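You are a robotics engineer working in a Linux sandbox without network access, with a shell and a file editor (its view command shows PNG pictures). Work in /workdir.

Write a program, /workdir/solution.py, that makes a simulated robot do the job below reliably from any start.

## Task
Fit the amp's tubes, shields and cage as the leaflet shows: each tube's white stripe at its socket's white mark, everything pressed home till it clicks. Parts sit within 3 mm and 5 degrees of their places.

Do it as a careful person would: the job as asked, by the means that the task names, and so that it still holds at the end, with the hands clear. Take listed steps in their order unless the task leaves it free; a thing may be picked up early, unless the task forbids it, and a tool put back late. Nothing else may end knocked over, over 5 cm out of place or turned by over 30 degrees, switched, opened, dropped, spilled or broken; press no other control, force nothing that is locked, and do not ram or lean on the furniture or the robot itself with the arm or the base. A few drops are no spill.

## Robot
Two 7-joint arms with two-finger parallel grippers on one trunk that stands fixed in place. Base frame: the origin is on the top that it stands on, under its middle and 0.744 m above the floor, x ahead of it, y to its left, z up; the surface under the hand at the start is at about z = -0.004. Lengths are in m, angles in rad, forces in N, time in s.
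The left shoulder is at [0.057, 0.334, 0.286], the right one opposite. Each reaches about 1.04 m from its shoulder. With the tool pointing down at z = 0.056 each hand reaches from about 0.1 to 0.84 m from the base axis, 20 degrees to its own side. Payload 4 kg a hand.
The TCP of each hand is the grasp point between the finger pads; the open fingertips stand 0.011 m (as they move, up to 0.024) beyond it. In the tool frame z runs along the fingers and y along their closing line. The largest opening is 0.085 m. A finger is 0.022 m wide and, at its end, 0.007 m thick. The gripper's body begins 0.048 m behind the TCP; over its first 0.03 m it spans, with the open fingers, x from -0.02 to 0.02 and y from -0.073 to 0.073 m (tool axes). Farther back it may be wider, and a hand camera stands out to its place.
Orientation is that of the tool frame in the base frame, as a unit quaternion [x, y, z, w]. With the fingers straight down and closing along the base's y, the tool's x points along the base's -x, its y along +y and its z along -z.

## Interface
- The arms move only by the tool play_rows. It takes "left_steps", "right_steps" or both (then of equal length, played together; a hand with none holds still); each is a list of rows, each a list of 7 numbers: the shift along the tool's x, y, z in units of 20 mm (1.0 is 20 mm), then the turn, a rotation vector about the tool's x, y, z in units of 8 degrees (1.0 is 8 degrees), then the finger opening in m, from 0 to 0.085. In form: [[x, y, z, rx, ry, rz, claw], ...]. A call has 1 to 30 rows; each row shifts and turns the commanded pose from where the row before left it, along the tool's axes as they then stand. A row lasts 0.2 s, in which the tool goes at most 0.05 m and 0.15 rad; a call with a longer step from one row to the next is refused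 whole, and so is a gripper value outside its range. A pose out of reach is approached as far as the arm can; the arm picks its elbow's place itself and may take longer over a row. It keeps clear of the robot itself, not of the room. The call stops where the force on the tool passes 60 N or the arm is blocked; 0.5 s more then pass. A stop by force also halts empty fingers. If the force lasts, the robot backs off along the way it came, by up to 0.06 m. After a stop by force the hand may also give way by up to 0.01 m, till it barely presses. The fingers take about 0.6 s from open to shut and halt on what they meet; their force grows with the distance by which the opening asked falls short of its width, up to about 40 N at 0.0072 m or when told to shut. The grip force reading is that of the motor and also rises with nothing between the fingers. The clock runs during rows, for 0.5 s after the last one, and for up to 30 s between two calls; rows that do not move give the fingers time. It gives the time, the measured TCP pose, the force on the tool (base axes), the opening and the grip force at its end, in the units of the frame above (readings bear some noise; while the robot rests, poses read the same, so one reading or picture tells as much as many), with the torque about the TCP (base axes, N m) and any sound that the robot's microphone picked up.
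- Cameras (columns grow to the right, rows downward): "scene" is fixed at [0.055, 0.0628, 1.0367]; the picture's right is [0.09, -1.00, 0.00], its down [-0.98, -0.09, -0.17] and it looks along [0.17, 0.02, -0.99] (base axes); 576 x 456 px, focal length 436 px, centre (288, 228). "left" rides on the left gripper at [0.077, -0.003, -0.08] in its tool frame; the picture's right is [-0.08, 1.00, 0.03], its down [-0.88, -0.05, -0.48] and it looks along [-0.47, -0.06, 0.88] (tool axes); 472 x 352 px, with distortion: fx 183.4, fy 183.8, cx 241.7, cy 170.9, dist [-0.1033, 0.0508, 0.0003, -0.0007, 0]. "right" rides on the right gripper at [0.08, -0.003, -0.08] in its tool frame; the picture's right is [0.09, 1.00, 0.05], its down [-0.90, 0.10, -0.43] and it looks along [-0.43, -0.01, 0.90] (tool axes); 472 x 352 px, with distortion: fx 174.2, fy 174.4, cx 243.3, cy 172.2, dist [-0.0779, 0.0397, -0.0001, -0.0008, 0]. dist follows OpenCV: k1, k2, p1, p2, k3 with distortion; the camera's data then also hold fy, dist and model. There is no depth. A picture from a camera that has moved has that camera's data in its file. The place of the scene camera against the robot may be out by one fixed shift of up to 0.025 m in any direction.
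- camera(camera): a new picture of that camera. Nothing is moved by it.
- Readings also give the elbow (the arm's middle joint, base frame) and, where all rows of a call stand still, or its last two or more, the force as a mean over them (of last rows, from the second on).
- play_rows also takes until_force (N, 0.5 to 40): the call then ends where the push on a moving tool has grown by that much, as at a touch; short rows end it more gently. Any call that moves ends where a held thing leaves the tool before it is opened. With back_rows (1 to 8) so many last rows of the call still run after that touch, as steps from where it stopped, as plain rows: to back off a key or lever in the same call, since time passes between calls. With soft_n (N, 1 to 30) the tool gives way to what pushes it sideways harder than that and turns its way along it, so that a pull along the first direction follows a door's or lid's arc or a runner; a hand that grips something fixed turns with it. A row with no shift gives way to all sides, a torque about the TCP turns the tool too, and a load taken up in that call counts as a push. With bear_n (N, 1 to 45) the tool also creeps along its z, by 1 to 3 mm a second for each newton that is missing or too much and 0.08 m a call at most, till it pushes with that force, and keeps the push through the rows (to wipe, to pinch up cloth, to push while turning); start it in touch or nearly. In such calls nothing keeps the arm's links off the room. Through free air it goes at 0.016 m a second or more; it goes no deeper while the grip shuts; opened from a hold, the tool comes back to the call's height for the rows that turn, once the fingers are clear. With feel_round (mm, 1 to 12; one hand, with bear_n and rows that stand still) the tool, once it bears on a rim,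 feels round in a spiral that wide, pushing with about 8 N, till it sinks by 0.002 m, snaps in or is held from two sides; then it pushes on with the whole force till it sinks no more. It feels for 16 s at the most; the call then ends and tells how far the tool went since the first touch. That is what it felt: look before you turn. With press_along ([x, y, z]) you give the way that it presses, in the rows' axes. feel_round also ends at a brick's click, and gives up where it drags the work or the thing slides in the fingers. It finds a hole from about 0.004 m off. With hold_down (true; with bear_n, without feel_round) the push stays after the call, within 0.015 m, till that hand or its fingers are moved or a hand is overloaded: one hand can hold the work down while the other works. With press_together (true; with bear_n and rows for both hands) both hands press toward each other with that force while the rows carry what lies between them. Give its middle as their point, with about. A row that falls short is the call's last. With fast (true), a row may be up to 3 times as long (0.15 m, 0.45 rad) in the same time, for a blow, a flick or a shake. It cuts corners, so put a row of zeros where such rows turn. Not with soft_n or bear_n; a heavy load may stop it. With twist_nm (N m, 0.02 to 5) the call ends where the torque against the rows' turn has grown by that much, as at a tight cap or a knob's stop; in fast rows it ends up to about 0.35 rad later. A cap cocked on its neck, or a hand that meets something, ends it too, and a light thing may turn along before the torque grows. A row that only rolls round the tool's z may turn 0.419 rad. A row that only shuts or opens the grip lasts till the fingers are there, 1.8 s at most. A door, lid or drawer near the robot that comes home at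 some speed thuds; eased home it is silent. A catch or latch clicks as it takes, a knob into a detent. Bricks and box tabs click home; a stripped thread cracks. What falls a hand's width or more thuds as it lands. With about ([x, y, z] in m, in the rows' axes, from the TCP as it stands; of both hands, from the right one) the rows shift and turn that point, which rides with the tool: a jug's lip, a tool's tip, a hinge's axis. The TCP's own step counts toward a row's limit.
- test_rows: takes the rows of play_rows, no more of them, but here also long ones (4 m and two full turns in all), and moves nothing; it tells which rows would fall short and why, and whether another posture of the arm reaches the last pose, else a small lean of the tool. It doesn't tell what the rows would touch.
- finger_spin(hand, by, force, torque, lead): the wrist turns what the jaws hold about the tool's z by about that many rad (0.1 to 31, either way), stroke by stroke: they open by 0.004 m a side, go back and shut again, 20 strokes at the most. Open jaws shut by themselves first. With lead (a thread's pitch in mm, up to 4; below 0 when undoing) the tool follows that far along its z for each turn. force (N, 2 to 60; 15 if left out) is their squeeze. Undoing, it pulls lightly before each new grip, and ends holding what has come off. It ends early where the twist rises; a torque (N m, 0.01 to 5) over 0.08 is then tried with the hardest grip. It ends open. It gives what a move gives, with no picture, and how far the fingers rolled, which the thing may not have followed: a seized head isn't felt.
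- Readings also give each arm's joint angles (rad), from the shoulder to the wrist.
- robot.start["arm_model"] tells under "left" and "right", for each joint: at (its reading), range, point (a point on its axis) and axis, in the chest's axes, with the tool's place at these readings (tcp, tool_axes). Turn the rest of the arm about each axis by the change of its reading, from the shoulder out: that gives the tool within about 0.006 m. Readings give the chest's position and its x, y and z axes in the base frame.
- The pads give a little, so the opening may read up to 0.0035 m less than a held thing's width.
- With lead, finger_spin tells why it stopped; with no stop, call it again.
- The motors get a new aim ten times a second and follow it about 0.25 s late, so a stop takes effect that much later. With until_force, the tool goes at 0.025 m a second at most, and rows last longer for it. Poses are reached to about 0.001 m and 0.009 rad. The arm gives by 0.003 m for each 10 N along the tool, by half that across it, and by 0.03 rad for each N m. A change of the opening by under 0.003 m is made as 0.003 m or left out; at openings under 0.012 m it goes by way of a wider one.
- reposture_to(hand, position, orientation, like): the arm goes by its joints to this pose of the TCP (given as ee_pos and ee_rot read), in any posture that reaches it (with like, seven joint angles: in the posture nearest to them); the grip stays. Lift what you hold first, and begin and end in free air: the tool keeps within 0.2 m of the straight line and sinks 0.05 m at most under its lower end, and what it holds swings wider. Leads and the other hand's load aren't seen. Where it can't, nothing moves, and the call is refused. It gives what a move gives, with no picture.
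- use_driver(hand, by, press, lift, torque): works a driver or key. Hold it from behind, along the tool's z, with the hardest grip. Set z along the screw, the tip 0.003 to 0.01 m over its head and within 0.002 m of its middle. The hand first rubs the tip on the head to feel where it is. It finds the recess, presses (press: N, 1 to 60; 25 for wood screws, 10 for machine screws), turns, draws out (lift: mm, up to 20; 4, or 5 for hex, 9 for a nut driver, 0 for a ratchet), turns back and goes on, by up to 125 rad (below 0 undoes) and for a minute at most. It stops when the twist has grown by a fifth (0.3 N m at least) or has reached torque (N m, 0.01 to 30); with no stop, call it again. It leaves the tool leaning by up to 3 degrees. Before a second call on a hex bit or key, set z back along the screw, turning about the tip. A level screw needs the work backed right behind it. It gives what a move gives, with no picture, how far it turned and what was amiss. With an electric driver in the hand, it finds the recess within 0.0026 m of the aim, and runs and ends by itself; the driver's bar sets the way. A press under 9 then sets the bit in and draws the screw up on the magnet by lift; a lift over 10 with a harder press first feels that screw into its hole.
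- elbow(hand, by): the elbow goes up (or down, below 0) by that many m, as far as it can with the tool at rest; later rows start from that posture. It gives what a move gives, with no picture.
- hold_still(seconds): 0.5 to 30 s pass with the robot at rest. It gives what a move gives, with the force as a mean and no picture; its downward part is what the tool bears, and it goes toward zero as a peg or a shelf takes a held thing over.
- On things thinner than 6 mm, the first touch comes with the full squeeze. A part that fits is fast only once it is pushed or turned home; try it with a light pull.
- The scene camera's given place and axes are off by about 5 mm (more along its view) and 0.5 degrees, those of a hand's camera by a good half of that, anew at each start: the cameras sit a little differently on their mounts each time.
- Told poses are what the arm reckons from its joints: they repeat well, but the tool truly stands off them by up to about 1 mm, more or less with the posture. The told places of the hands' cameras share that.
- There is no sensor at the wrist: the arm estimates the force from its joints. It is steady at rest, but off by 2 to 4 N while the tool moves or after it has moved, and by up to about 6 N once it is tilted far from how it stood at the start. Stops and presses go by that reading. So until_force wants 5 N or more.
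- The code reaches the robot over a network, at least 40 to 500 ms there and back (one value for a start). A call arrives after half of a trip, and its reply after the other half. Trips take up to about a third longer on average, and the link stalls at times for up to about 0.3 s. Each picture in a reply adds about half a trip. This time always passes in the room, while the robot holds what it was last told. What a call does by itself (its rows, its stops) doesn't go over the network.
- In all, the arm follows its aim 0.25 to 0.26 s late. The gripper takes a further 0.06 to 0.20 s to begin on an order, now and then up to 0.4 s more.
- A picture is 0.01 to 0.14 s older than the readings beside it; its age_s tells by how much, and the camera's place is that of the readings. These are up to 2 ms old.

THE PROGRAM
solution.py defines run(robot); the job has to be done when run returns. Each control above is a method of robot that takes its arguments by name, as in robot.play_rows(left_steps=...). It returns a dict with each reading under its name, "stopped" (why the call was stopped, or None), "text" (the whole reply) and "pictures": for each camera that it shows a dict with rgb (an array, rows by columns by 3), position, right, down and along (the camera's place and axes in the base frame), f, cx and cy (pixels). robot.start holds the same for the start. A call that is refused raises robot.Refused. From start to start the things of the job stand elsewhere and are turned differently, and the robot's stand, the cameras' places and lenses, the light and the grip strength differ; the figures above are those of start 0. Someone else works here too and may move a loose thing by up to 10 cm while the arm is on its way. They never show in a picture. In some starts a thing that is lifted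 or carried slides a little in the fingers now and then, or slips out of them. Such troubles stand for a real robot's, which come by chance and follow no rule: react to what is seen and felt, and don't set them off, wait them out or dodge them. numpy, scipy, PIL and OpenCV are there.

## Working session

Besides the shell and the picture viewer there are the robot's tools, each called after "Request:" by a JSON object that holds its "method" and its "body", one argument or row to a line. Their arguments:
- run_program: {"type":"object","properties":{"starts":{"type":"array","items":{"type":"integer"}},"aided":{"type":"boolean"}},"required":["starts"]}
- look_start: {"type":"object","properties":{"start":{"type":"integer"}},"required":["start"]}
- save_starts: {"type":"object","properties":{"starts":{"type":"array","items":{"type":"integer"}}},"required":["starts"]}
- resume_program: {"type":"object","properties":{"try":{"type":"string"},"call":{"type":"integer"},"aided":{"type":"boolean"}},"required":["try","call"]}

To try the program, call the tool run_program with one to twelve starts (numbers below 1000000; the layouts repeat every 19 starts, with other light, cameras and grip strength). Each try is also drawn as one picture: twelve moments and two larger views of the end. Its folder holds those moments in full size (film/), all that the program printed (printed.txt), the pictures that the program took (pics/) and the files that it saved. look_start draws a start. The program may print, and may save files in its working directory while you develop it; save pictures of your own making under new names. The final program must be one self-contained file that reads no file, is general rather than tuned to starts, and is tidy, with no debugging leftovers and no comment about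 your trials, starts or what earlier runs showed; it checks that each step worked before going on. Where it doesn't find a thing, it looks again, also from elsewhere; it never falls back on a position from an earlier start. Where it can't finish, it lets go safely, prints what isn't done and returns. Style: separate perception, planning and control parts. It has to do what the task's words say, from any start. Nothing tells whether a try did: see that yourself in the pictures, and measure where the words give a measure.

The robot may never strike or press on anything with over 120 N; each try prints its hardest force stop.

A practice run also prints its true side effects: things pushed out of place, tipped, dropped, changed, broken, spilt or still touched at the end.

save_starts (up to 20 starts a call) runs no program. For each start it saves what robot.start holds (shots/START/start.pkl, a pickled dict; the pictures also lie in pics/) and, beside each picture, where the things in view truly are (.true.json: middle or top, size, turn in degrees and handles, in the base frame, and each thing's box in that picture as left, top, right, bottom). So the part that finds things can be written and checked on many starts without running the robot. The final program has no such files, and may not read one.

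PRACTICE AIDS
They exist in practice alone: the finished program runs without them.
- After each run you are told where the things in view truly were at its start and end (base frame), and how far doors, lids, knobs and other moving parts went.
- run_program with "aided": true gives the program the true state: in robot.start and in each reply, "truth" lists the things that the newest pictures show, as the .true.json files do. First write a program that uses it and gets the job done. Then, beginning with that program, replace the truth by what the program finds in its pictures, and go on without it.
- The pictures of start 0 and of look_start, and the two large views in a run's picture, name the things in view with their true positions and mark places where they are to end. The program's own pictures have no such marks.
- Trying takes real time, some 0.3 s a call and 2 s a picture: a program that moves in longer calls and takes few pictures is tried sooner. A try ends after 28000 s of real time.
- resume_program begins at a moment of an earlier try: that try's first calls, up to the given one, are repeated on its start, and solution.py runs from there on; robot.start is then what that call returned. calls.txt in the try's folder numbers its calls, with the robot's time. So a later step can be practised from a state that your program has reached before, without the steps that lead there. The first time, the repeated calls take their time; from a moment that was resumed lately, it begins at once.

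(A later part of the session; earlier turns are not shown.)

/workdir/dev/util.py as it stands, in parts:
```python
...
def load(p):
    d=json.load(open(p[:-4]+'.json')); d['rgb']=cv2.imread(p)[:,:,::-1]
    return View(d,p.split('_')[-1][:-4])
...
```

View /workdir/v/a.png

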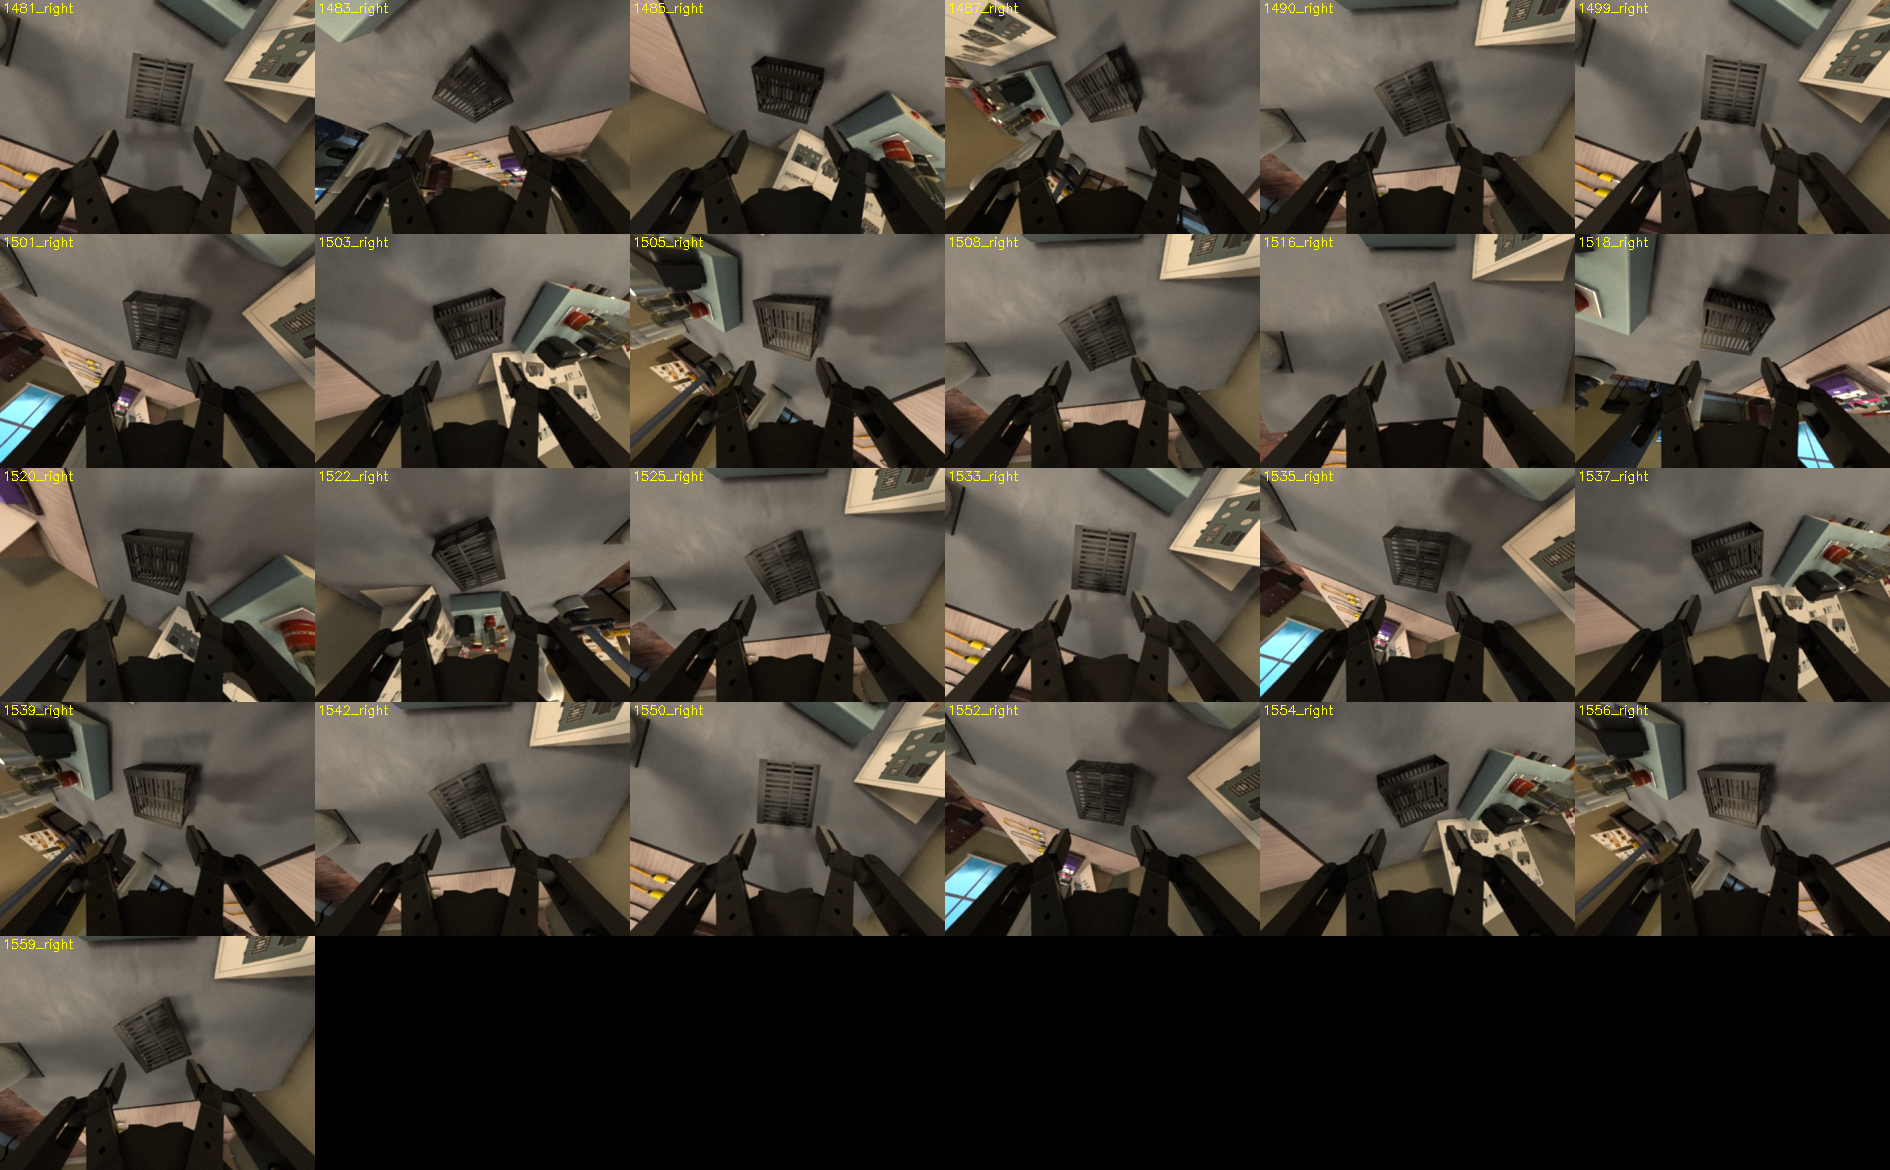

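```bash
cd /workdir && cat src/e_parts.py; cat dev/t_pick.py
```

```text
# ======================================================================================
# Perception: the parts
# ======================================================================================

PLAIN_BASE = (-45, -20, 20, 45), (0.0155, 0.027, 0.03)
HOLDER_GLOW = np.array([1.15, 0.88, 0.58])


def ramp(value, zero, one):
    return np.clip((value - zero) / (one - zero), 0, 1)


def hues(tone, floor=0.02):
    """Red over green and green over blue, as logarithms."""
    logs = np.log(tone + floor)
    return logs[..., 0] - logs[..., 1], logs[..., 1] - logs[..., 2]


def greyness(tone):
    return ramp(np.hypot(*hues(tone, 0.4)), 0.28, 0.14)


def colour_match(kind, tone):
    """From 0 to 1: how well colours suit a tube's base, a shield or the cage."""
    level, (red, yellow) = tone.mean(-1), hues(tone)
    if kind is PREAMP:
        return (ramp(red, 0.15, 0.32) * ramp(red, 0.95, 0.7) * ramp(yellow, 0, 0.15)
                * ramp(level, 2.0, 1.5) * ramp(level, 0.25, 0.45))
    if kind is RECTIFIER:
        return ramp(red, 0.55, 0.8) * ramp(tone[..., 0], 0.3, 0.5)
    if kind is SHIELD:
        return greyness(tone) * ramp(level, 0.25, 0.45)
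    return greyness(tone) * (ramp(level, 0.85, 0.5) if kind is POWER else ramp(level, 0.7, 0.4))


def part_outline(part, eye):
    kind, scale = part.kind, part.scale
    if kind is CAGE:
        return box_outline(eye, *part.corners)
    if kind is SHIELD:
        return drum_outline(eye, 0, part.length, part.radius)
    from_above = unit(eye)[2] > 0.5
    return scale * np.vstack([
        drum_outline(eye / scale, 0.002, PINS - 0.002, 0.0037, rims=(False, False))[:2 * (unit(eye)[2] < 0.3)],
        drum_outline(eye / scale, PINS, BASE_TOP, kind.radius, lids=(True, False)),
        drum_outline(eye / scale, BASE_TOP + 0.003, kind.length - 0.012, kind.top_radius,
                     rims=(False, from_above), lids=(False, False)),
        dome_outline(eye / scale, kind.length - 0.01, kind.length + 0.0005, kind.top_radius)[:99 * part.is_standing]])


def fit_part(part, freedoms, views, solids=(), rounds=(1.0, 0.25)):
    frame, support = fit_outline(partial(part_outline, part), part.frame, freedoms, views, solids, rounds)
    return replace(part, frame=frame, score=support)


def near_side(part, view, radius, angles, heights):
    """Points on a cylinder round the part's axis, at angles from the side that faces the camera."""
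    eye = carry(inverse(part.frame), view.eye)
    places = grid(np.arctan2(eye[1], eye[0]) + np.radians(angles), heights)
    return part.point(radius * heading(places[:, 0]) + places[:, 1:] * EZ)


def sheen(shield, view, solids):
    """How much the light changes round a shield; flat things show none. None if it isn't seen."""
    points = near_side(shield, view, SHIELD.radius, range(-40, 41, 10), np.linspace(0.012, 0.065, 6)).reshape(9, 6, 3)
    seen = view.sees(points, solids).all(0)
    if seen.sum() < 3:
        return None
    light = np.median(sample(view.tone, view.project(points[:, seen])).mean(-1), axis=1)
    return ramp(np.median(np.abs(np.diff(np.log(light + 0.1)))), 0.005, 0.09)


def lettering(tube, view, solids):
    """How much a tube's label stands out from its base. None if it isn't seen."""
    label = view.colours(near_side(tube, view, tube.kind.radius, range(-50, 51, 10), (0.02, 0.022)), solids)
    plain = view.colours(near_side(tube, view, tube.kind.radius, *PLAIN_BASE), solids)
    if len(label) <= 8 or len(plain) <= 4:
        return None
    return ramp(np.percentile(label[:, 2], 70) / np.median(plain[:, 2]), 0.9, 1.5)


def likeness(part, views, solids=()):
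    """From 0 to 1: how well the colours seen at the part's place suit it."""
    kind, body, dimness, marks = part.kind, [[0.0]], [[1.0]], []
    is_lying = abs(part.axis[2]) < 0.5
    light = HOLDER_GLOW if kind is POWER and part.is_standing else 1
    for view in views:
        if kind is CAGE:
            points = part.point(grid([0], np.linspace(-0.05, 0.05, 7), np.linspace(0.005, 0.1, 7)))
        elif abs(unit(view.eye - part.middle) @ part.axis) > 0.94:
            continue
        elif kind is SHIELD:
            points = near_side(part, view, kind.radius, (-62, 62), np.linspace(0.01, 0.067, 6))
            around = view.colours(near_side(part, view, 0.034, (-90, 90), np.linspace(-0.02, 0.1, 8)), solids)
            if len(around):
                dimness.append(ramp(view.colours(points, solids).mean(-1) / np.median(around), 1.6, 1.15) ** 2)
        else:
            points = near_side(part, view, kind.radius, *PLAIN_BASE)
            inner = near_side(part, view, 0.004, (-50, 0, 50), np.linspace(0.045, kind.length - 0.008, 5))
            tone = view.colours(inner, solids)
            dimness.append(greyness(tone) * ramp(tone.mean(-1), 1.15, 0.8) ** is_lying)
        body.append(colour_match(kind, view.colours(points, solids) / light))
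        if is_lying and kind is not CAGE:
            marks.append((lettering if kind.is_tube else sheen)(part, view, solids))
    marked = np.median([mark for mark in marks if mark is not None] or [0.4 if marks else 1.0])
    return float(np.concatenate(body).mean() * np.concatenate(dimness).mean() * marked)


def top_evidence(part, views, solids=()):
    """Above zero if a part's top is where its frame has it, below if at its other end.

    A tube's glass holds two pale discs. A shield's lid has a dark hole in its middle.
    The cage's plain cross bar lies nearer to its top.
    """
    def pale_discs(trial, view, _):
        ridges = 0.0
        for height in (LOWER_DISC, trial.kind.length - UPPER_DISC_FROM_TOP):
            rim = near_side(trial, view, trial.kind.top_radius - 0.002, range(-50, 51, 10),
                            height + np.linspace(-0.004, 0.004, 17))
            if view.sees(rim, solids).all():
                red = np.log(view.colours(rim)[:, 0] + 0.15).reshape(-1, 17)
                ridges += ramp(np.median(red[:, 4:-4] - np.maximum(red[:, :-8], red[:, 8:]), axis=0).max(), 0, 0.12)
        return ridges

    def lid_contrast(trial, view, eye):
        ring, hole = (trial.point(circle(EZ * SHIELD.length, radius).reshape(-1, 3)) for radius in (0.0115, 0.002))
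        if unit(eye - EZ * trial.length)[2] > 0.3 and view.sees(ring, solids).all():
            return np.log(np.percentile(view.colours(ring).mean(-1), 15) / np.median(view.colours(hole))) - 0.1

    def bar_plainness(trial, view, eye):
        bar = trial.point(grid([np.sign(eye[0]) * CAGE.radius], np.linspace(-0.05, 0.05, 100),
                               CAGE_BAR + np.linspace(-0.0012, 0.0012, 5)))
        if abs(unit(eye - EZ * trial.length / 2)[0]) > 0.45 and view.sees(bar, solids).all():
            along = np.log(view.colours(bar).reshape(100, -1).mean(1))
            return np.log(0.04 / (np.std(along - ndimage.gaussian_filter1d(along, 5)) + 0.005))

    def evidence(trial):
        cue = {SHIELD: lid_contrast, CAGE: bar_plainness}.get(part.kind, pale_discs)
        found = [cue(trial, view, carry(inverse(trial.frame), view.eye)) for view in views]
        return np.mean([value for value in found if value is not None] or [0.0])

    DEBUG["ends"] = evidence(part), evidence(part.flipped())  # DEV
    return evidence(part) - evidence(part.flipped())


def resting(kind, amp, place, axes):
    """A part with the given axes that rests with its anchor over a place."""
    part = Part(kind, amp.scale, pose(axes=axes))
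    height = np.abs(axes[2]) @ np.diff(part.corners, axis=0)[0] / 2
    return part.moved(pose(np.append(place[:2], amp.floor(place) + height) - part.point(EZ * kind.anchor)))


def lying_poses(kind, amp, place):
    sides = (EZ,) if kind is not CAGE else (EZ, None)
    return [resting(kind, amp, place, axes_from(axis, np.cross(axis, EZ) if side is None else side))
            for axis in heading(angles_to(360 if kind.is_tube else 180, 20)) for side in sides]


def staggered(parts, first):
    """Each part at three places along its axis."""
    return [part.moved(pose(way * part.axis)) for way in first + 0.005 * np.arange(3) for part in parts]


def standing_poses(kind, amp, place):
    return [resting(kind, amp, place, turn(EZ * angle))
            for angle in angles_to(180 if kind is CAGE else 1, 20)]


def nearest_views(views, point, solids, count):
    solids = [solid for solid in solids if solid.distance(point) > 0]
    seeing = [view for view in views if view.sees(point[None], solids)[0]]
    return sorted(seeing, key=lambda view: np.linalg.norm(view.eye - point) / view.focal[0])[:count]


def best_fit(guesses, views, solids, way):
    """The guess that fits edges and colours best, once each has settled on the bench."""
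    def settle(part, share):
        is_lying = abs(part.axis[2]) < 0.5
        freedoms = on_bench(part.point(EZ * part.kind.anchor), way, 0.2)
        if is_lying and part.kind.is_tube:
            freedoms[:2] = slide(0.0025 * part.axis), slide(way * np.cross(part.axis, EZ))
        part = fit_part(part, freedoms[:2 + (is_lying or part.kind is CAGE)], views, solids, (share,))
        return replace(part, score=part.score * np.sqrt(likeness(part, views, solids)))

    if guesses[0].kind.is_tube and max(likeness(part, views, solids) for part in guesses[::3]) < 0.05:
        return replace(guesses[0], score=0.0)
    return settle(max((settle(part, 1.0) for part in guesses), key=lambda part: part.score), 0.4)


def refine(part, views, solids):
    """A loose part fitted to close views with all its freedoms, and turned the right way round."""
    def settle(trial):
        freedoms = [slide(0.002 * way) for way in (EX, EY, EZ)]
        if is_lying:
            freedoms += [pivot(anchor, 0.05 * trial.frame[:3, i]) for i in range(3 if kind is CAGE else 2)]
        trial = fit_part(trial, freedoms, views, solids)
        return replace(trial, score=trial.score * np.sqrt(likeness(trial, views, solids)))

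    kind, anchor, is_lying = part.kind, part.point(EZ * part.kind.anchor), abs(part.axis[2]) < 0.9
    guesses = [part]
    if is_lying or kind is CAGE:
        angles = angles_to(360, 20) if kind.is_tube else angles_to(180, 15)
        guesses = [part.moved(expm(pivot(anchor, EZ * angle))) for angle in angles]
        guesses = staggered(guesses, -0.005) if kind.is_tube else guesses
    part = settle(best_fit(guesses, views, solids, 0.006 if kind.is_tube else 0.012))
    is_right = kind.is_tube and not is_lying or top_evidence(part, views, solids) >= 0
    return part if is_right else settle(part.flipped())
exec(open('/workdir/dev/t_show.py').read().split('def one')[0])
def one(n):
    j=mk(n); body=j.body; s=f'{n} '; hs=np.zeros(3); sc=j.scout; P={h:parked(j,h) for h in HANDS}
    st=lambda part:{h:P[h] for h in hands_for(part.middle)}
    for kind in WANT:
      for it in range(4):
        opts=[]
        for part in [p for p in sc.bench.loose if p.kind is kind]:
            g=plan_grasp(grasps_of(part),st(part),sc.solids(part, 0))
            opts.append((g.cost if g else 99,part,g))
        if not opts: break
        c,part,g=min(opts,key=lambda o:o[0]); 
        if c>1.5 or it: s+=f' {kind.name[:3]} '+(f'{c:.1f}{g.hand[0]}' if g else f'NONE')
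        if c>2.5:
            t=time.time(); sh=plan_shove(part,sc.bench,st(part),hs)
            if sh:
                s+=f" [{'P' if sh.part else 'H'}{sh.grasp.hand[0]} {sh.grasp.cost:.1f} {sh.shift[0]*1e3:.0f},{sh.shift[1]*1e3:.0f},{np.degrees(sh.shift[2]):.0f} {time.time()-t:.0f}s]"
                if sh.part: part.frame=sh.motions[-1]@part.frame
                else: sc.bench=sc.bench.with_holder_moved(sh.motions[-1]); hs+=sh.shift
                continue
            s+=f' [FAIL {time.time()-t:.0f}s]'
        sc.bench.loose.remove(part)
        if g:
            h=g.hand; 
            if Mover(replace(P[h],width=g.opening),P[other(h)],sc.solids()).route(g.posture) is None: s+=' NOROUTE'
            held=part.moved(inverse(g.tool)); q=Mover(P[h],P[other(h)],[]).follow(g.posture,[g.tool,pose(EZ*.07)@g.tool])
            G=replace(P[h],posture=q,width=g.width,load=part_balls(held))
            if not is_top_hold(held):
                t=time.time(); o=list(islice(plan_handovers(held,G,P[other(h)],sc.solids(),sc.bench.amp.bench),2))
                s+=f' ({kind.name[:3]} ho{len(o)} z{held.moved(o[0][0]).middle[2] if o else 0:.2f} {time.time()-t:.0f}s)'*(len(o)<2 or time.time()-t>5 or held.moved(o[0][0]).middle[2]>.17).__int__()
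        break
    return s
with Pool(2) as PP:
    for s in PP.imap(one,list(map(int,sys.argv[1:])) or NUMS): print(s,flush=True)
```

```bash
cd /workdir && cat > dev/x_shove.py <<'EOF'
import numpy as np
from scipy.spatial.transform import Rotation as R
def run(robot):
    def cage():
        t=[x for x in robot.camera(camera='right')['truth'] if 'cage' in x['name']] or [x for x in robot.start['truth'] if 'cage' in x['name']]
        return np.array(t[0]['centre']),t[0]['yaw']
    out=[]
    def trial(name,pts,w=0.07,extra=0.003):
        c,y=cage()
        robot.play_rows(right_steps=[[0]*6+[w]]*2)
        q=(R.from_euler('z',-90,degrees=True)*R.from_quat([0,1,0,0])).as_quat().tolist()
        robot.reposture_to(hand='right',position=[c[0],c[1],0.25],orientation=q)
        robot.reposture_to(hand='right',position=[c[0],c[1],c[2]+0.06],orientation=q)
        robot.play_rows(right_steps=[[0,0,.1,0,0,0,w]]*16,until_force=6)
        r=robot.play_rows(right_steps=[[0,0,extra/.02,0,0,0,w]])
        rows=[];b=np.zeros(3)
        for p in pts:
            d=R.from_euler('z',-b[2]).apply([p[0]-b[0],p[1]-b[1],0])
            rows.append([d[0]/.02,d[1]/.02,0,0,0,np.degrees(p[2]-b[2])/8,w]); b=p
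        for i in range(0,len(rows),30): r=robot.play_rows(right_steps=[list(map(float,x)) for x in rows[i:i+30]],until_force=22)
        robot.play_rows(right_steps=[[0,0,-.3,0,0,0,w]]*3+[[0,0,-1.5,0,0,0,w]]*3)
        c2,y2=cage()
        out.append(f"{name}: {1000*np.linalg.norm(c2-c):.0f}mm {(y2-y+180)%360-180:.0f}deg F{r['right_ft_force']}")
    a=np.radians(30)
    trial('twist',[(0,0,a*s) for s in np.linspace(0,1,12)[1:]])
    def stir(n,rad,a,k=6): return [(rad*np.cos(2*np.pi*i/k),rad*np.sin(2*np.pi*i/k),a*i/n) for i in range(n)]+[(0,0,a)]
    trial('stir24',stir(24,0.005,-a),0.08)
    trial('stir48',stir(48,0.005,a),0.08)
    trial('drag',[(0,0.04*s,0) for s in np.linspace(0,-1,11)[1:]])
    print(' | '.join(out))
EOF
cp dev/x_shove.py solution.py; python3 - <<'EOF'
import json,glob
for n in (0,19,38,57,39,44):
    for f in glob.glob(f'/workdir/shots/{n}/pics/*scene.true.json'):
        d=json.load(open(f)); d=d if isinstance(d,list) else d.get('things',d)
        print(n,[(t['name'],t['centre'],t['yaw']) for t in d if 'cage' in t['name'] or 'chassis' in t['name'] or 'leaf' in t['name']])
EOF
```

```text
0 [('tube cage', [0.417, -0.272, 0.021], 110.0), ('amp chassis', [0.394, 0.014, 0.057], -90.0), ('leaflet', [0.619, 0.025, 0.126], -90.0)]
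19 [('tube cage', [0.417, -0.272, 0.021], 110.0), ('amp chassis', [0.394, 0.014, 0.057], -90.0), ('leaflet', [0.619, 0.025, 0.126], -90.0)]
38 [('tube cage', [0.417, -0.272, 0.021], 111.0), ('amp chassis', [0.394, 0.014, 0.057], -90.0), ('leaflet', [0.619, 0.025, 0.126], -90.0)]
```

Request:
{"method": "run_program", "body": {
  "starts": [76,0,19,38,57,71,75,79],
  "aided": true
}}

```text
start 76: the program ran to its end; ended at 81 s after 37 calls; force stops 0; side effects: the hand isn't clear of amp cage; picture: runs/035_start76/film.png
truly, at the start (base frame, m): preamp tube middle [0.183, 0.219, 0.01], turned -36.0 degrees; preamp tube middle [0.474, 0.3, 0.01], turned 171.0 degrees; power tube middle [0.377, 0.225, 0.011], turned 122.0 degrees; rectifier tube middle [0.305, 0.272, 0.052], turned 63.0 degrees; tube shield middle [0.223, -0.033, 0.014], turned 39.0 degrees; tube shield middle [0.167, -0.234, 0.014], turned -9.0 degrees; tube cage middle [0.417, -0.272, 0.021], turned 111.0 degrees; amp chassis middle [0.394, 0.014, 0.057], turned -90.0 degrees; leaflet middle [0.619, 0.025, 0.126], turned -90.0 degrees; tube holder middle [0.332, 0.278, 0.007], turned -78.0 degrees; black tone knob middle [0.437, 0.385, 0.004], turned -61.0 degrees; gold volume knob middle [0.343, 0.424, 0.004], turned -95.0 degrees
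truly, at the end (base frame, m): preamp tube middle [0.183, 0.219, 0.01], turned -36.0 degrees; preamp tube middle [0.474, 0.3, 0.01], turned 171.0 degrees; power tube middle [0.377, 0.225, 0.011], turned 122.0 degrees; rectifier tube middle [0.305, 0.272, 0.052], turned 63.0 degrees; tube shield middle [0.223, -0.033, 0.014], turned 39.0 degrees; tube shield middle [0.167, -0.234, 0.014], turned -9.0 degrees; tube cage middle [0.297, -0.209, 0.021], turned 106.0 degrees; amp chassis middle [0.394, 0.014, 0.057], turned -90.0 degrees; leaflet middle [0.619, 0.025, 0.126], turned -90.0 degrees; tube holder middle [0.332, 0.278, 0.007], turned -78.0 degrees; black tone knob middle [0.437, 0.385, 0.004], turned -61.0 degrees; gold volume knob middle [0.343, 0.424, 0.004], turned -95.0 degrees
twist: 98mm -1deg F[-2.7, -1.4, 5.0] | stir24: 3mm 24deg F[-3.7, 2.5, 8.3] | stir48: 7mm -27deg F[-3.8, 2.4, 5.4] | drag: 36mm -1deg F[2.9, -0.2, 7.6]

start 0: the program ran to its end; ended at 74 s after 37 calls; force stops 0; side effects: none; picture: runs/035_start0/film.png
truly, at the start (base frame, m): preamp tube middle [0.184, 0.22, 0.01], turned -36.0 degrees; preamp tube middle [0.474, 0.296, 0.01], turned 171.0 degrees; power tube middle [0.377, 0.22, 0.011], turned -109.0 degrees; rectifier tube middle [0.305, 0.272, 0.052], turned 63.0 degrees; tube shield middle [0.223, -0.033, 0.014], turned 39.0 degrees; tube shield middle [0.166, -0.234, 0.014], turned -9.0 degrees; tube cage middle [0.417, -0.272, 0.021], turned 110.0 degrees; black tone knob middle [0.437, 0.385, 0.004], turned -61.0 degrees; amp chassis middle [0.394, 0.014, 0.057], turned -90.0 degrees; tube holder middle [0.332, 0.278, 0.007], turned -78.0 degrees; gold volume knob middle [0.343,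 0.424, 0.004], turned -95.0 degrees; leaflet middle [0.619, 0.025, 0.126], turned -90.0 degrees; black tone knob middle [0.288, 0.412, 0.004], turned -110.0 degrees; soapbar pickup middle [0.376, 0.541, 0.011], turned 41.0 degrees; soapbar pickup middle [0.307, 0.501, 0.011], turned 13.0 degrees
truly, at the end (base frame, m): preamp tube middle [0.184, 0.22, 0.01], turned -36.0 degrees; preamp tube middle [0.474, 0.296, 0.01], turned 171.0 degrees; power tube middle [0.377, 0.22, 0.011], turned -109.0 degrees; rectifier tube middle [0.305, 0.272, 0.052], turned 63.0 degrees; tube shield middle [0.223, -0.033, 0.014], turned 39.0 degrees; tube shield middle [0.166, -0.234, 0.014], turned -9.0 degrees; tube cage middle [0.376, -0.271, 0.021], turned 82.0 degrees; amp chassis middle [0.394, 0.014, 0.057], turned -90.0 degrees; black tone knob middle [0.437, 0.385, 0.004], turned -61.0 degrees; tube holder middle [0.332, 0.278, 0.007], turned -78.0 degrees; gold volume knob middle [0.343, 0.424, 0.004], turned -95.0 degrees; leaflet middle [0.619, 0.025, 0.126], turned -90.0 degrees; black tone knob middle [0.288, 0.412, 0.004], turned -110.0 degrees; soapbar pickup middle [0.376, 0.541, 0.011], turned 41.0 degrees; patch plug middle [0.254, -0.618, 0.003], turned -84.0 degrees; soapbar pickup middle [0.307, 0.501, 0.011], turned 13.0 degrees
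twist: 0mm -28deg F[0.0, 2.2, 5.6] | stir24: 1mm 29deg F[-0.6, 2.2, 6.9] | stir48: 1mm -29deg F[-0.2, 2.5, 8.5] | drag: 40mm 0deg F[3.3, 1.6, 3.4]

start 19: the program ran to its end; ended at 68 s after 37 calls; force stops 0; side effects: the hand isn't clear of amp cage; picture: runs/035_start19/film.png
truly, at the start (base frame, m): preamp tube middle [0.181, 0.217, 0.01], turned -36.0 degrees; preamp tube middle [0.476, 0.305, 0.01], turned 171.0 degrees; power tube middle [0.384, 0.221, 0.011], turned -112.0 degrees; rectifier tube middle [0.305, 0.272, 0.052], turned 63.0 degrees; tube shield middle [0.223, -0.033, 0.014], turned 39.0 degrees; tube shield middle [0.166, -0.234, 0.014], turned -9.0 degrees; tube cage middle [0.417, -0.272, 0.021], turned 110.0 degrees; amp chassis middle [0.394, 0.014, 0.057], turned -90.0 degrees; black tone knob middle [0.437, 0.385, 0.004], turned -61.0 degrees; tube holder middle [0.332, 0.278, 0.007], turned -78.0 degrees; gold volume knob middle [0.343, 0.424, 0.004], turned -95.0 degrees; black tone knob middle [0.288, 0.412, 0.004], turned -110.0 degrees; leaflet middle [0.619, 0.025, 0.126], turned -90.0 degrees; soapbar pickup middle [0.307, 0.501, 0.011], turned 13.0 degrees; soapbar pickup middle [0.376, 0.541, 0.011], turned 41.0 degrees; gold volume knob middle [0.194, 0.417, 0.004], turned -122.0 degrees
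truly, at the end (base frame, m): preamp tube middle [0.181, 0.217, 0.01], turned -36.0 degrees; preamp tube middle [0.476, 0.305, 0.01], turned 171.0 degrees; power tube middle [0.384, 0.221, 0.011], turned -112.0 degrees; rectifier tube middle [0.305, 0.272, 0.052], turned 63.0 degrees; tube shield middle [0.223, -0.033, 0.014], turned 39.0 degrees; tube shield middle [0.166, -0.234, 0.014], turned -9.0 degrees; tube cage middle [0.387, -0.267, 0.021], turned 81.0 degrees; amp chassis middle [0.394, 0.014, 0.057], turned -90.0 degrees; black tone knob middle [0.437, 0.385, 0.004], turned -61.0 degrees; tube holder middle [0.332, 0.278, 0.007], turned -78.0 degrees; gold volume knob middle [0.343, 0.424, 0.004], turned -95.0 degrees; leaflet middle [0.619, 0.025, 0.126], turned -90.0 degrees; black tone knob middle [0.288, 0.412, 0.004], turned -110.0 degrees; soapbar pickup middle [0.307, 0.501, 0.011], turned 13.0 degrees; soapbar pickup middle [0.376, 0.541, 0.011], turned 41.0 degrees; gold volume knob middle [0.194, 0.417, 0.004], turned -122.0 degrees
twist: 1mm -27deg F[0.3, 0.9, 7.7] | stir24: 10mm 28deg F[-1.3, 0.8, 8.4] | stir48: 0mm -30deg F[-2.2, 0.9, 8.4] | drag: 38mm 0deg F[1.5, -0.1, 10.4]

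start 38: the program ran to its end; ended at 69 s after 37 calls; force stops 0; side effects: none; picture: runs/035_start38/film.png
truly, at the start (base frame, m): preamp tube middle [0.182, 0.218, 0.01], turned -36.0 degrees; preamp tube middle [0.475, 0.303, 0.01], turned 171.0 degrees; power tube middle [0.384, 0.221, 0.011], turned -112.0 degrees; rectifier tube middle [0.305, 0.272, 0.052], turned 63.0 degrees; tube shield middle [0.223, -0.033, 0.014], turned 39.0 degrees; tube shield middle [0.167, -0.234, 0.014], turned -9.0 degrees; tube cage middle [0.417, -0.272, 0.021], turned 111.0 degrees; amp chassis middle [0.394, 0.014, 0.057], turned -90.0 degrees; leaflet middle [0.619, 0.025, 0.126], turned -90.0 degrees; tube holder middle [0.332, 0.278, 0.007], turned -78.0 degrees; black tone knob middle [0.437, 0.385, 0.004], turned -61.0 degrees; gold volume knob middle [0.343, 0.424, 0.004], turned -95.0 degrees
truly, at the end (base frame, m): preamp tube middle [0.182, 0.218, 0.01], turned -36.0 degrees; preamp tube middle [0.475, 0.303, 0.01], turned 171.0 degrees; power tube middle [0.384, 0.221, 0.011], turned -112.0 degrees; rectifier tube middle [0.305, 0.272, 0.052], turned 63.0 degrees; tube shield middle [0.223, -0.033, 0.014], turned 39.0 degrees; tube shield middle [0.167, -0.234, 0.014], turned -9.0 degrees; tube cage middle [0.32, -0.222, 0.021], turned 97.0 degrees; amp chassis middle [0.394, 0.014, 0.057], turned -90.0 degrees; leaflet middle [0.619, 0.025, 0.126], turned -90.0 degrees; tube holder middle [0.332, 0.278, 0.007], turned -78.0 degrees; black tone knob middle [0.437, 0.385, 0.004], turned -61.0 degrees; patch plug middle [0.254, -0.617, 0.003], turned -84.0 degrees; gold volume knob middle [0.343, 0.424, 0.004], turned -95.0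 degrees
twist: 0mm -22deg F[0.2, -0.1, 7.4] | stir24: 1mm 30deg F[-3.2, 2.6, 7.5] | stir48: 77mm -21deg F[-1.7, -1.1, 5.2] | drag: 37mm -1deg F[2.8, 0.6, 7.9]

start 57: the program ran to its end; ended at 79 s after 37 calls; force stops 0; side effects: none; picture: runs/035_start57/film.png
truly, at the start (base frame, m): preamp tube middle [0.183, 0.217, 0.01], turned -36.0 degrees; preamp tube middle [0.475, 0.298, 0.01], turned 171.0 degrees; power tube middle [0.383, 0.22, 0.011], turned -112.0 degrees; rectifier tube middle [0.305, 0.272, 0.052], turned 63.0 degrees; tube shield middle [0.223, -0.033, 0.014], turned 39.0 degrees; tube shield middle [0.166, -0.234, 0.014], turned -9.0 degrees; tube cage middle [0.417, -0.272, 0.021], turned 110.0 degrees; amp chassis middle [0.394, 0.014, 0.057], turned -90.0 degrees; leaflet middle [0.619, 0.025, 0.126], turned -90.0 degrees; black tone knob middle [0.437, 0.385, 0.004], turned -61.0 degrees; tube holder middle [0.332, 0.278, 0.007], turned -78.0 degrees; gold volume knob middle [0.343, 0.424, 0.004], turned -95.0 degrees; black tone knob middle [0.288, 0.412, 0.004], turned -110.0 degrees; soapbar pickup middle [0.307, 0.501, 0.011], turned 13.0 degrees; soapbar pickup middle [0.376, 0.541, 0.011], turned 41.0 degrees; gold volume knob middle [0.194, 0.417, 0.004], turned -122.0 degrees
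truly, at the end (base frame, m): preamp tube middle [0.183, 0.217, 0.01], turned -36.0 degrees; preamp tube middle [0.475, 0.298, 0.01], turned 171.0 degrees; power tube middle [0.383, 0.22, 0.011], turned -112.0 degrees; rectifier tube middle [0.305, 0.272, 0.052], turned 63.0 degrees; tube shield middle [0.223, -0.033, 0.014], turned 39.0 degrees; tube shield middle [0.166, -0.234, 0.014], turned -9.0 degrees; tube cage middle [0.377, -0.27, 0.021], turned 82.0 degrees; amp chassis middle [0.394, 0.014, 0.057], turned -90.0 degrees; black tone knob middle [0.437, 0.385, 0.004], turned -61.0 degrees; tube holder middle [0.332, 0.278, 0.007], turned -78.0 degrees; leaflet middle [0.619, 0.025, 0.126], turned -90.0 degrees; gold volume knob middle [0.343, 0.424, 0.004], turned -95.0 degrees; black tone knob middle [0.288, 0.412, 0.004], turned -110.0 degrees; patch plug middle [0.254, -0.618, 0.003], turned -84.0 degrees; soapbar pickup middle [0.307, 0.501, 0.011], turned 13.0 degrees; soapbar pickup middle [0.376, 0.541, 0.011], turned 41.0 degrees
twist: 0mm -28deg F[0.0, -2.1, 7.6] | stir24: 1mm 30deg F[-2.3, 0.3, 8.9] | stir48: 1mm -30deg F[-1.8, 0.2, 8.0] | drag: 39mm 0deg F[1.8, 0.4, 8.5]

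start 71: the program ran to its end; ended at 75 s after 37 calls; force stops 0; side effects: none; picture: runs/035_start71/film.png
truly, at the start (base frame, m): preamp tube middle [0.13, 0.153, 0.011], turned -43.0 degrees; preamp tube middle [0.46, 0.248, 0.011], turned -99.0 degrees; power tube middle [0.29, 0.185, 0.051], turned 60.0 degrees; rectifier tube middle [0.232, 0.246, 0.013], turned 75.0 degrees; tube shield middle [0.158, -0.162, 0.015], turned 68.0 degrees; tube shield middle [0.226, -0.339, 0.015], turned -150.0 degrees; tube cage middle [0.463, -0.326, 0.023], turned 93.0 degrees; amp chassis middle [0.369, -0.048, 0.059], turned -86.0 degrees; leaflet middle [0.594, 0.025, 0.121], turned -88.0 degrees; tube holder middle [0.267, 0.167, 0.008], turned -53.0 degrees; black tone knob middle [0.39, 0.305, 0.006], turned -47.0 degrees
truly, at the end (base frame, m): preamp tube middle [0.13, 0.153, 0.011], turned -43.0 degrees; preamp tube middle [0.46, 0.248, 0.011], turned -99.0 degrees; power tube middle [0.29, 0.185, 0.051], turned 60.0 degrees; rectifier tube middle [0.232, 0.246, 0.013], turned 75.0 degrees; tube shield middle [0.158, -0.162, 0.015], turned 68.0 degrees; tube shield middle [0.226, -0.339, 0.015], turned -150.0 degrees; tube cage middle [0.463, -0.326, 0.023], turned 93.0 degrees; amp chassis middle [0.369, -0.048, 0.059], turned -86.0 degrees; leaflet middle [0.594, 0.025, 0.121], turned -88.0 degrees; tube holder middle [0.267, 0.167, 0.008], turned -53.0 degrees; black tone knob middle [0.39, 0.305, 0.006], turned -47.0 degrees
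twist: 0mm 0deg F[-2.1, -2.3, 6.8] | stir24: 0mm 0deg F[-1.5, 0.0, 7.5] | stir48: 0mm 0deg F[-1.1, -1.9, 4.2] | drag: 0mm 0deg F[1.0, -1.0, 4.2]

start 75: the program ran to its end; ended at 80 s after 37 calls; force stops 0; side effects: none; picture: runs/035_start75/film.png
truly, at the start (base frame, m): preamp tube middle [0.218, 0.22, 0.008], turned 75.0 degrees; preamp tube middle [0.463, 0.197, 0.008], turned -88.0 degrees; power tube middle [0.381, 0.253, 0.052], turned 55.0 degrees; rectifier tube middle [0.237, 0.11, 0.01], turned -25.0 degrees; tube shield middle [0.217, -0.161, 0.012], turned -89.0 degrees; tube shield middle [0.189, -0.325, 0.012], turned -10.0 degrees; tube cage middle [0.425, -0.34, 0.021], turned 83.0 degrees; amp chassis middle [0.364, 0.012, 0.062], turned -88.0 degrees; tube holder middle [0.349, 0.256, 0.004], turned -94.0 degrees; leaflet middle [0.624, 0.028, 0.115], turned -89.0 degrees; black tone knob middle [0.398, 0.373, 0.0], turned -77.0 degrees; black tone knob middle [0.287, 0.351, 0.0], turned -66.0 degrees; gold volume knob middle [0.339, 0.42, 0.0], turned -114.0 degrees; gold volume knob middle [0.241, 0.4, 0.0], turned -132.0 degrees
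truly, at the end (base frame, m): preamp tube middle [0.218, 0.22, 0.008], turned 75.0 degrees; preamp tube middle [0.463, 0.197, 0.008], turned -88.0 degrees; power tube middle [0.381, 0.253, 0.052], turned 55.0 degrees; rectifier tube middle [0.237, 0.11, 0.01], turned -25.0 degrees; tube shield middle [0.217, -0.161, 0.012], turned -89.0 degrees; tube shield middle [0.189, -0.325, 0.012], turned -10.0 degrees; tube cage middle [0.416, -0.424, 0.021], turned 75.0 degrees; amp chassis middle [0.364, 0.012, 0.062], turned -88.0 degrees; tube holder middle [0.349, 0.256, 0.004], turned -94.0 degrees; leaflet middle [0.624, 0.028, 0.115], turned -89.0 degrees; patch plug middle [0.195, -0.631, -0.001], turned -88.0 degrees; black tone knob middle [0.398, 0.373, 0.0], turned -77.0 degrees; black tone knob middle [0.287, 0.351, 0.0], turned -66.0 degrees; gold volume knob middle [0.339, 0.42, 0.0], turned -114.0 degrees; gold volume knob middle [0.241, 0.4, 0.0], turned -132.0 degrees
twist: 89mm -8deg F[1.5, 0.0, 7.9] | stir24: 1mm 30deg F[-2.3, 0.8, 8.8] | stir48: 1mm -30deg F[-1.6, 1.3, 9.4] | drag: 38mm 0deg F[1.0, 1.8, 6.0]

start 79: the program ran to its end; ended at 68 s after 37 calls; force stops 0; side effects: none; picture: runs/035_start79/film.png
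truly, at the start (base frame, m): preamp tube middle [0.181, 0.127, 0.01], turned -79.0 degrees; preamp tube middle [0.42, 0.255, 0.01], turned 121.0 degrees; power tube middle [0.376, 0.276, 0.012], turned -38.0 degrees; rectifier tube middle [0.324, 0.177, 0.058], turned -28.0 degrees; tube shield middle [0.144, -0.128, 0.015], turned 147.0 degrees; tube shield middle [0.215, -0.327, 0.015], turned -125.0 degrees; tube cage middle [0.402, -0.381, 0.023], turned 18.0 degrees; amp chassis middle [0.379, -0.069, 0.064], turned -101.0 degrees; tube holder middle [0.356, 0.176, 0.007], turned -92.0 degrees; leaflet middle [0.611, -0.088, 0.121], turned -98.0 degrees; gold volume knob middle [0.276, 0.285, 0.003], turned -40.0 degrees; gold volume knob middle [0.398, 0.331, 0.003], turned -87.0 degrees; black tone knob middle [0.341, 0.364, 0.003], turned -143.0 degrees
truly, at the end (base frame, m): preamp tube middle [0.181, 0.127, 0.01], turned -79.0 degrees; preamp tube middle [0.42, 0.255, 0.01], turned 121.0 degrees; power tube middle [0.376, 0.276, 0.012], turned -38.0 degrees; rectifier tube middle [0.324, 0.177, 0.058], turned -28.0 degrees; tube shield middle [0.144, -0.128, 0.015], turned 147.0 degrees; tube shield middle [0.215, -0.327, 0.015], turned -125.0 degrees; tube cage middle [0.366, -0.38, 0.023], turned -4.0 degrees; amp chassis middle [0.379, -0.069, 0.064], turned -101.0 degrees; tube holder middle [0.356, 0.176, 0.007], turned -92.0 degrees; leaflet middle [0.611, -0.088, 0.121], turned -98.0 degrees; gold volume knob middle [0.276, 0.285, 0.003], turned -40.0 degrees; gold volume knob middle [0.398, 0.331, 0.003], turned -87.0 degrees; patch plug middle [0.113, -0.674, 0.002], turned -96.0 degrees; black tone knob middle [0.341, 0.364, 0.003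], turned -143.0 degrees
twist: 3mm -22deg F[0.3, -3.0, 8.0] | stir24: 0mm 29deg F[-2.7, -1.3, 6.6] | stir48: 1mm -29deg F[-1.6, -2.6, 13.2] | drag: 38mm 0deg F[3.1, -1.1, 8.7]
```

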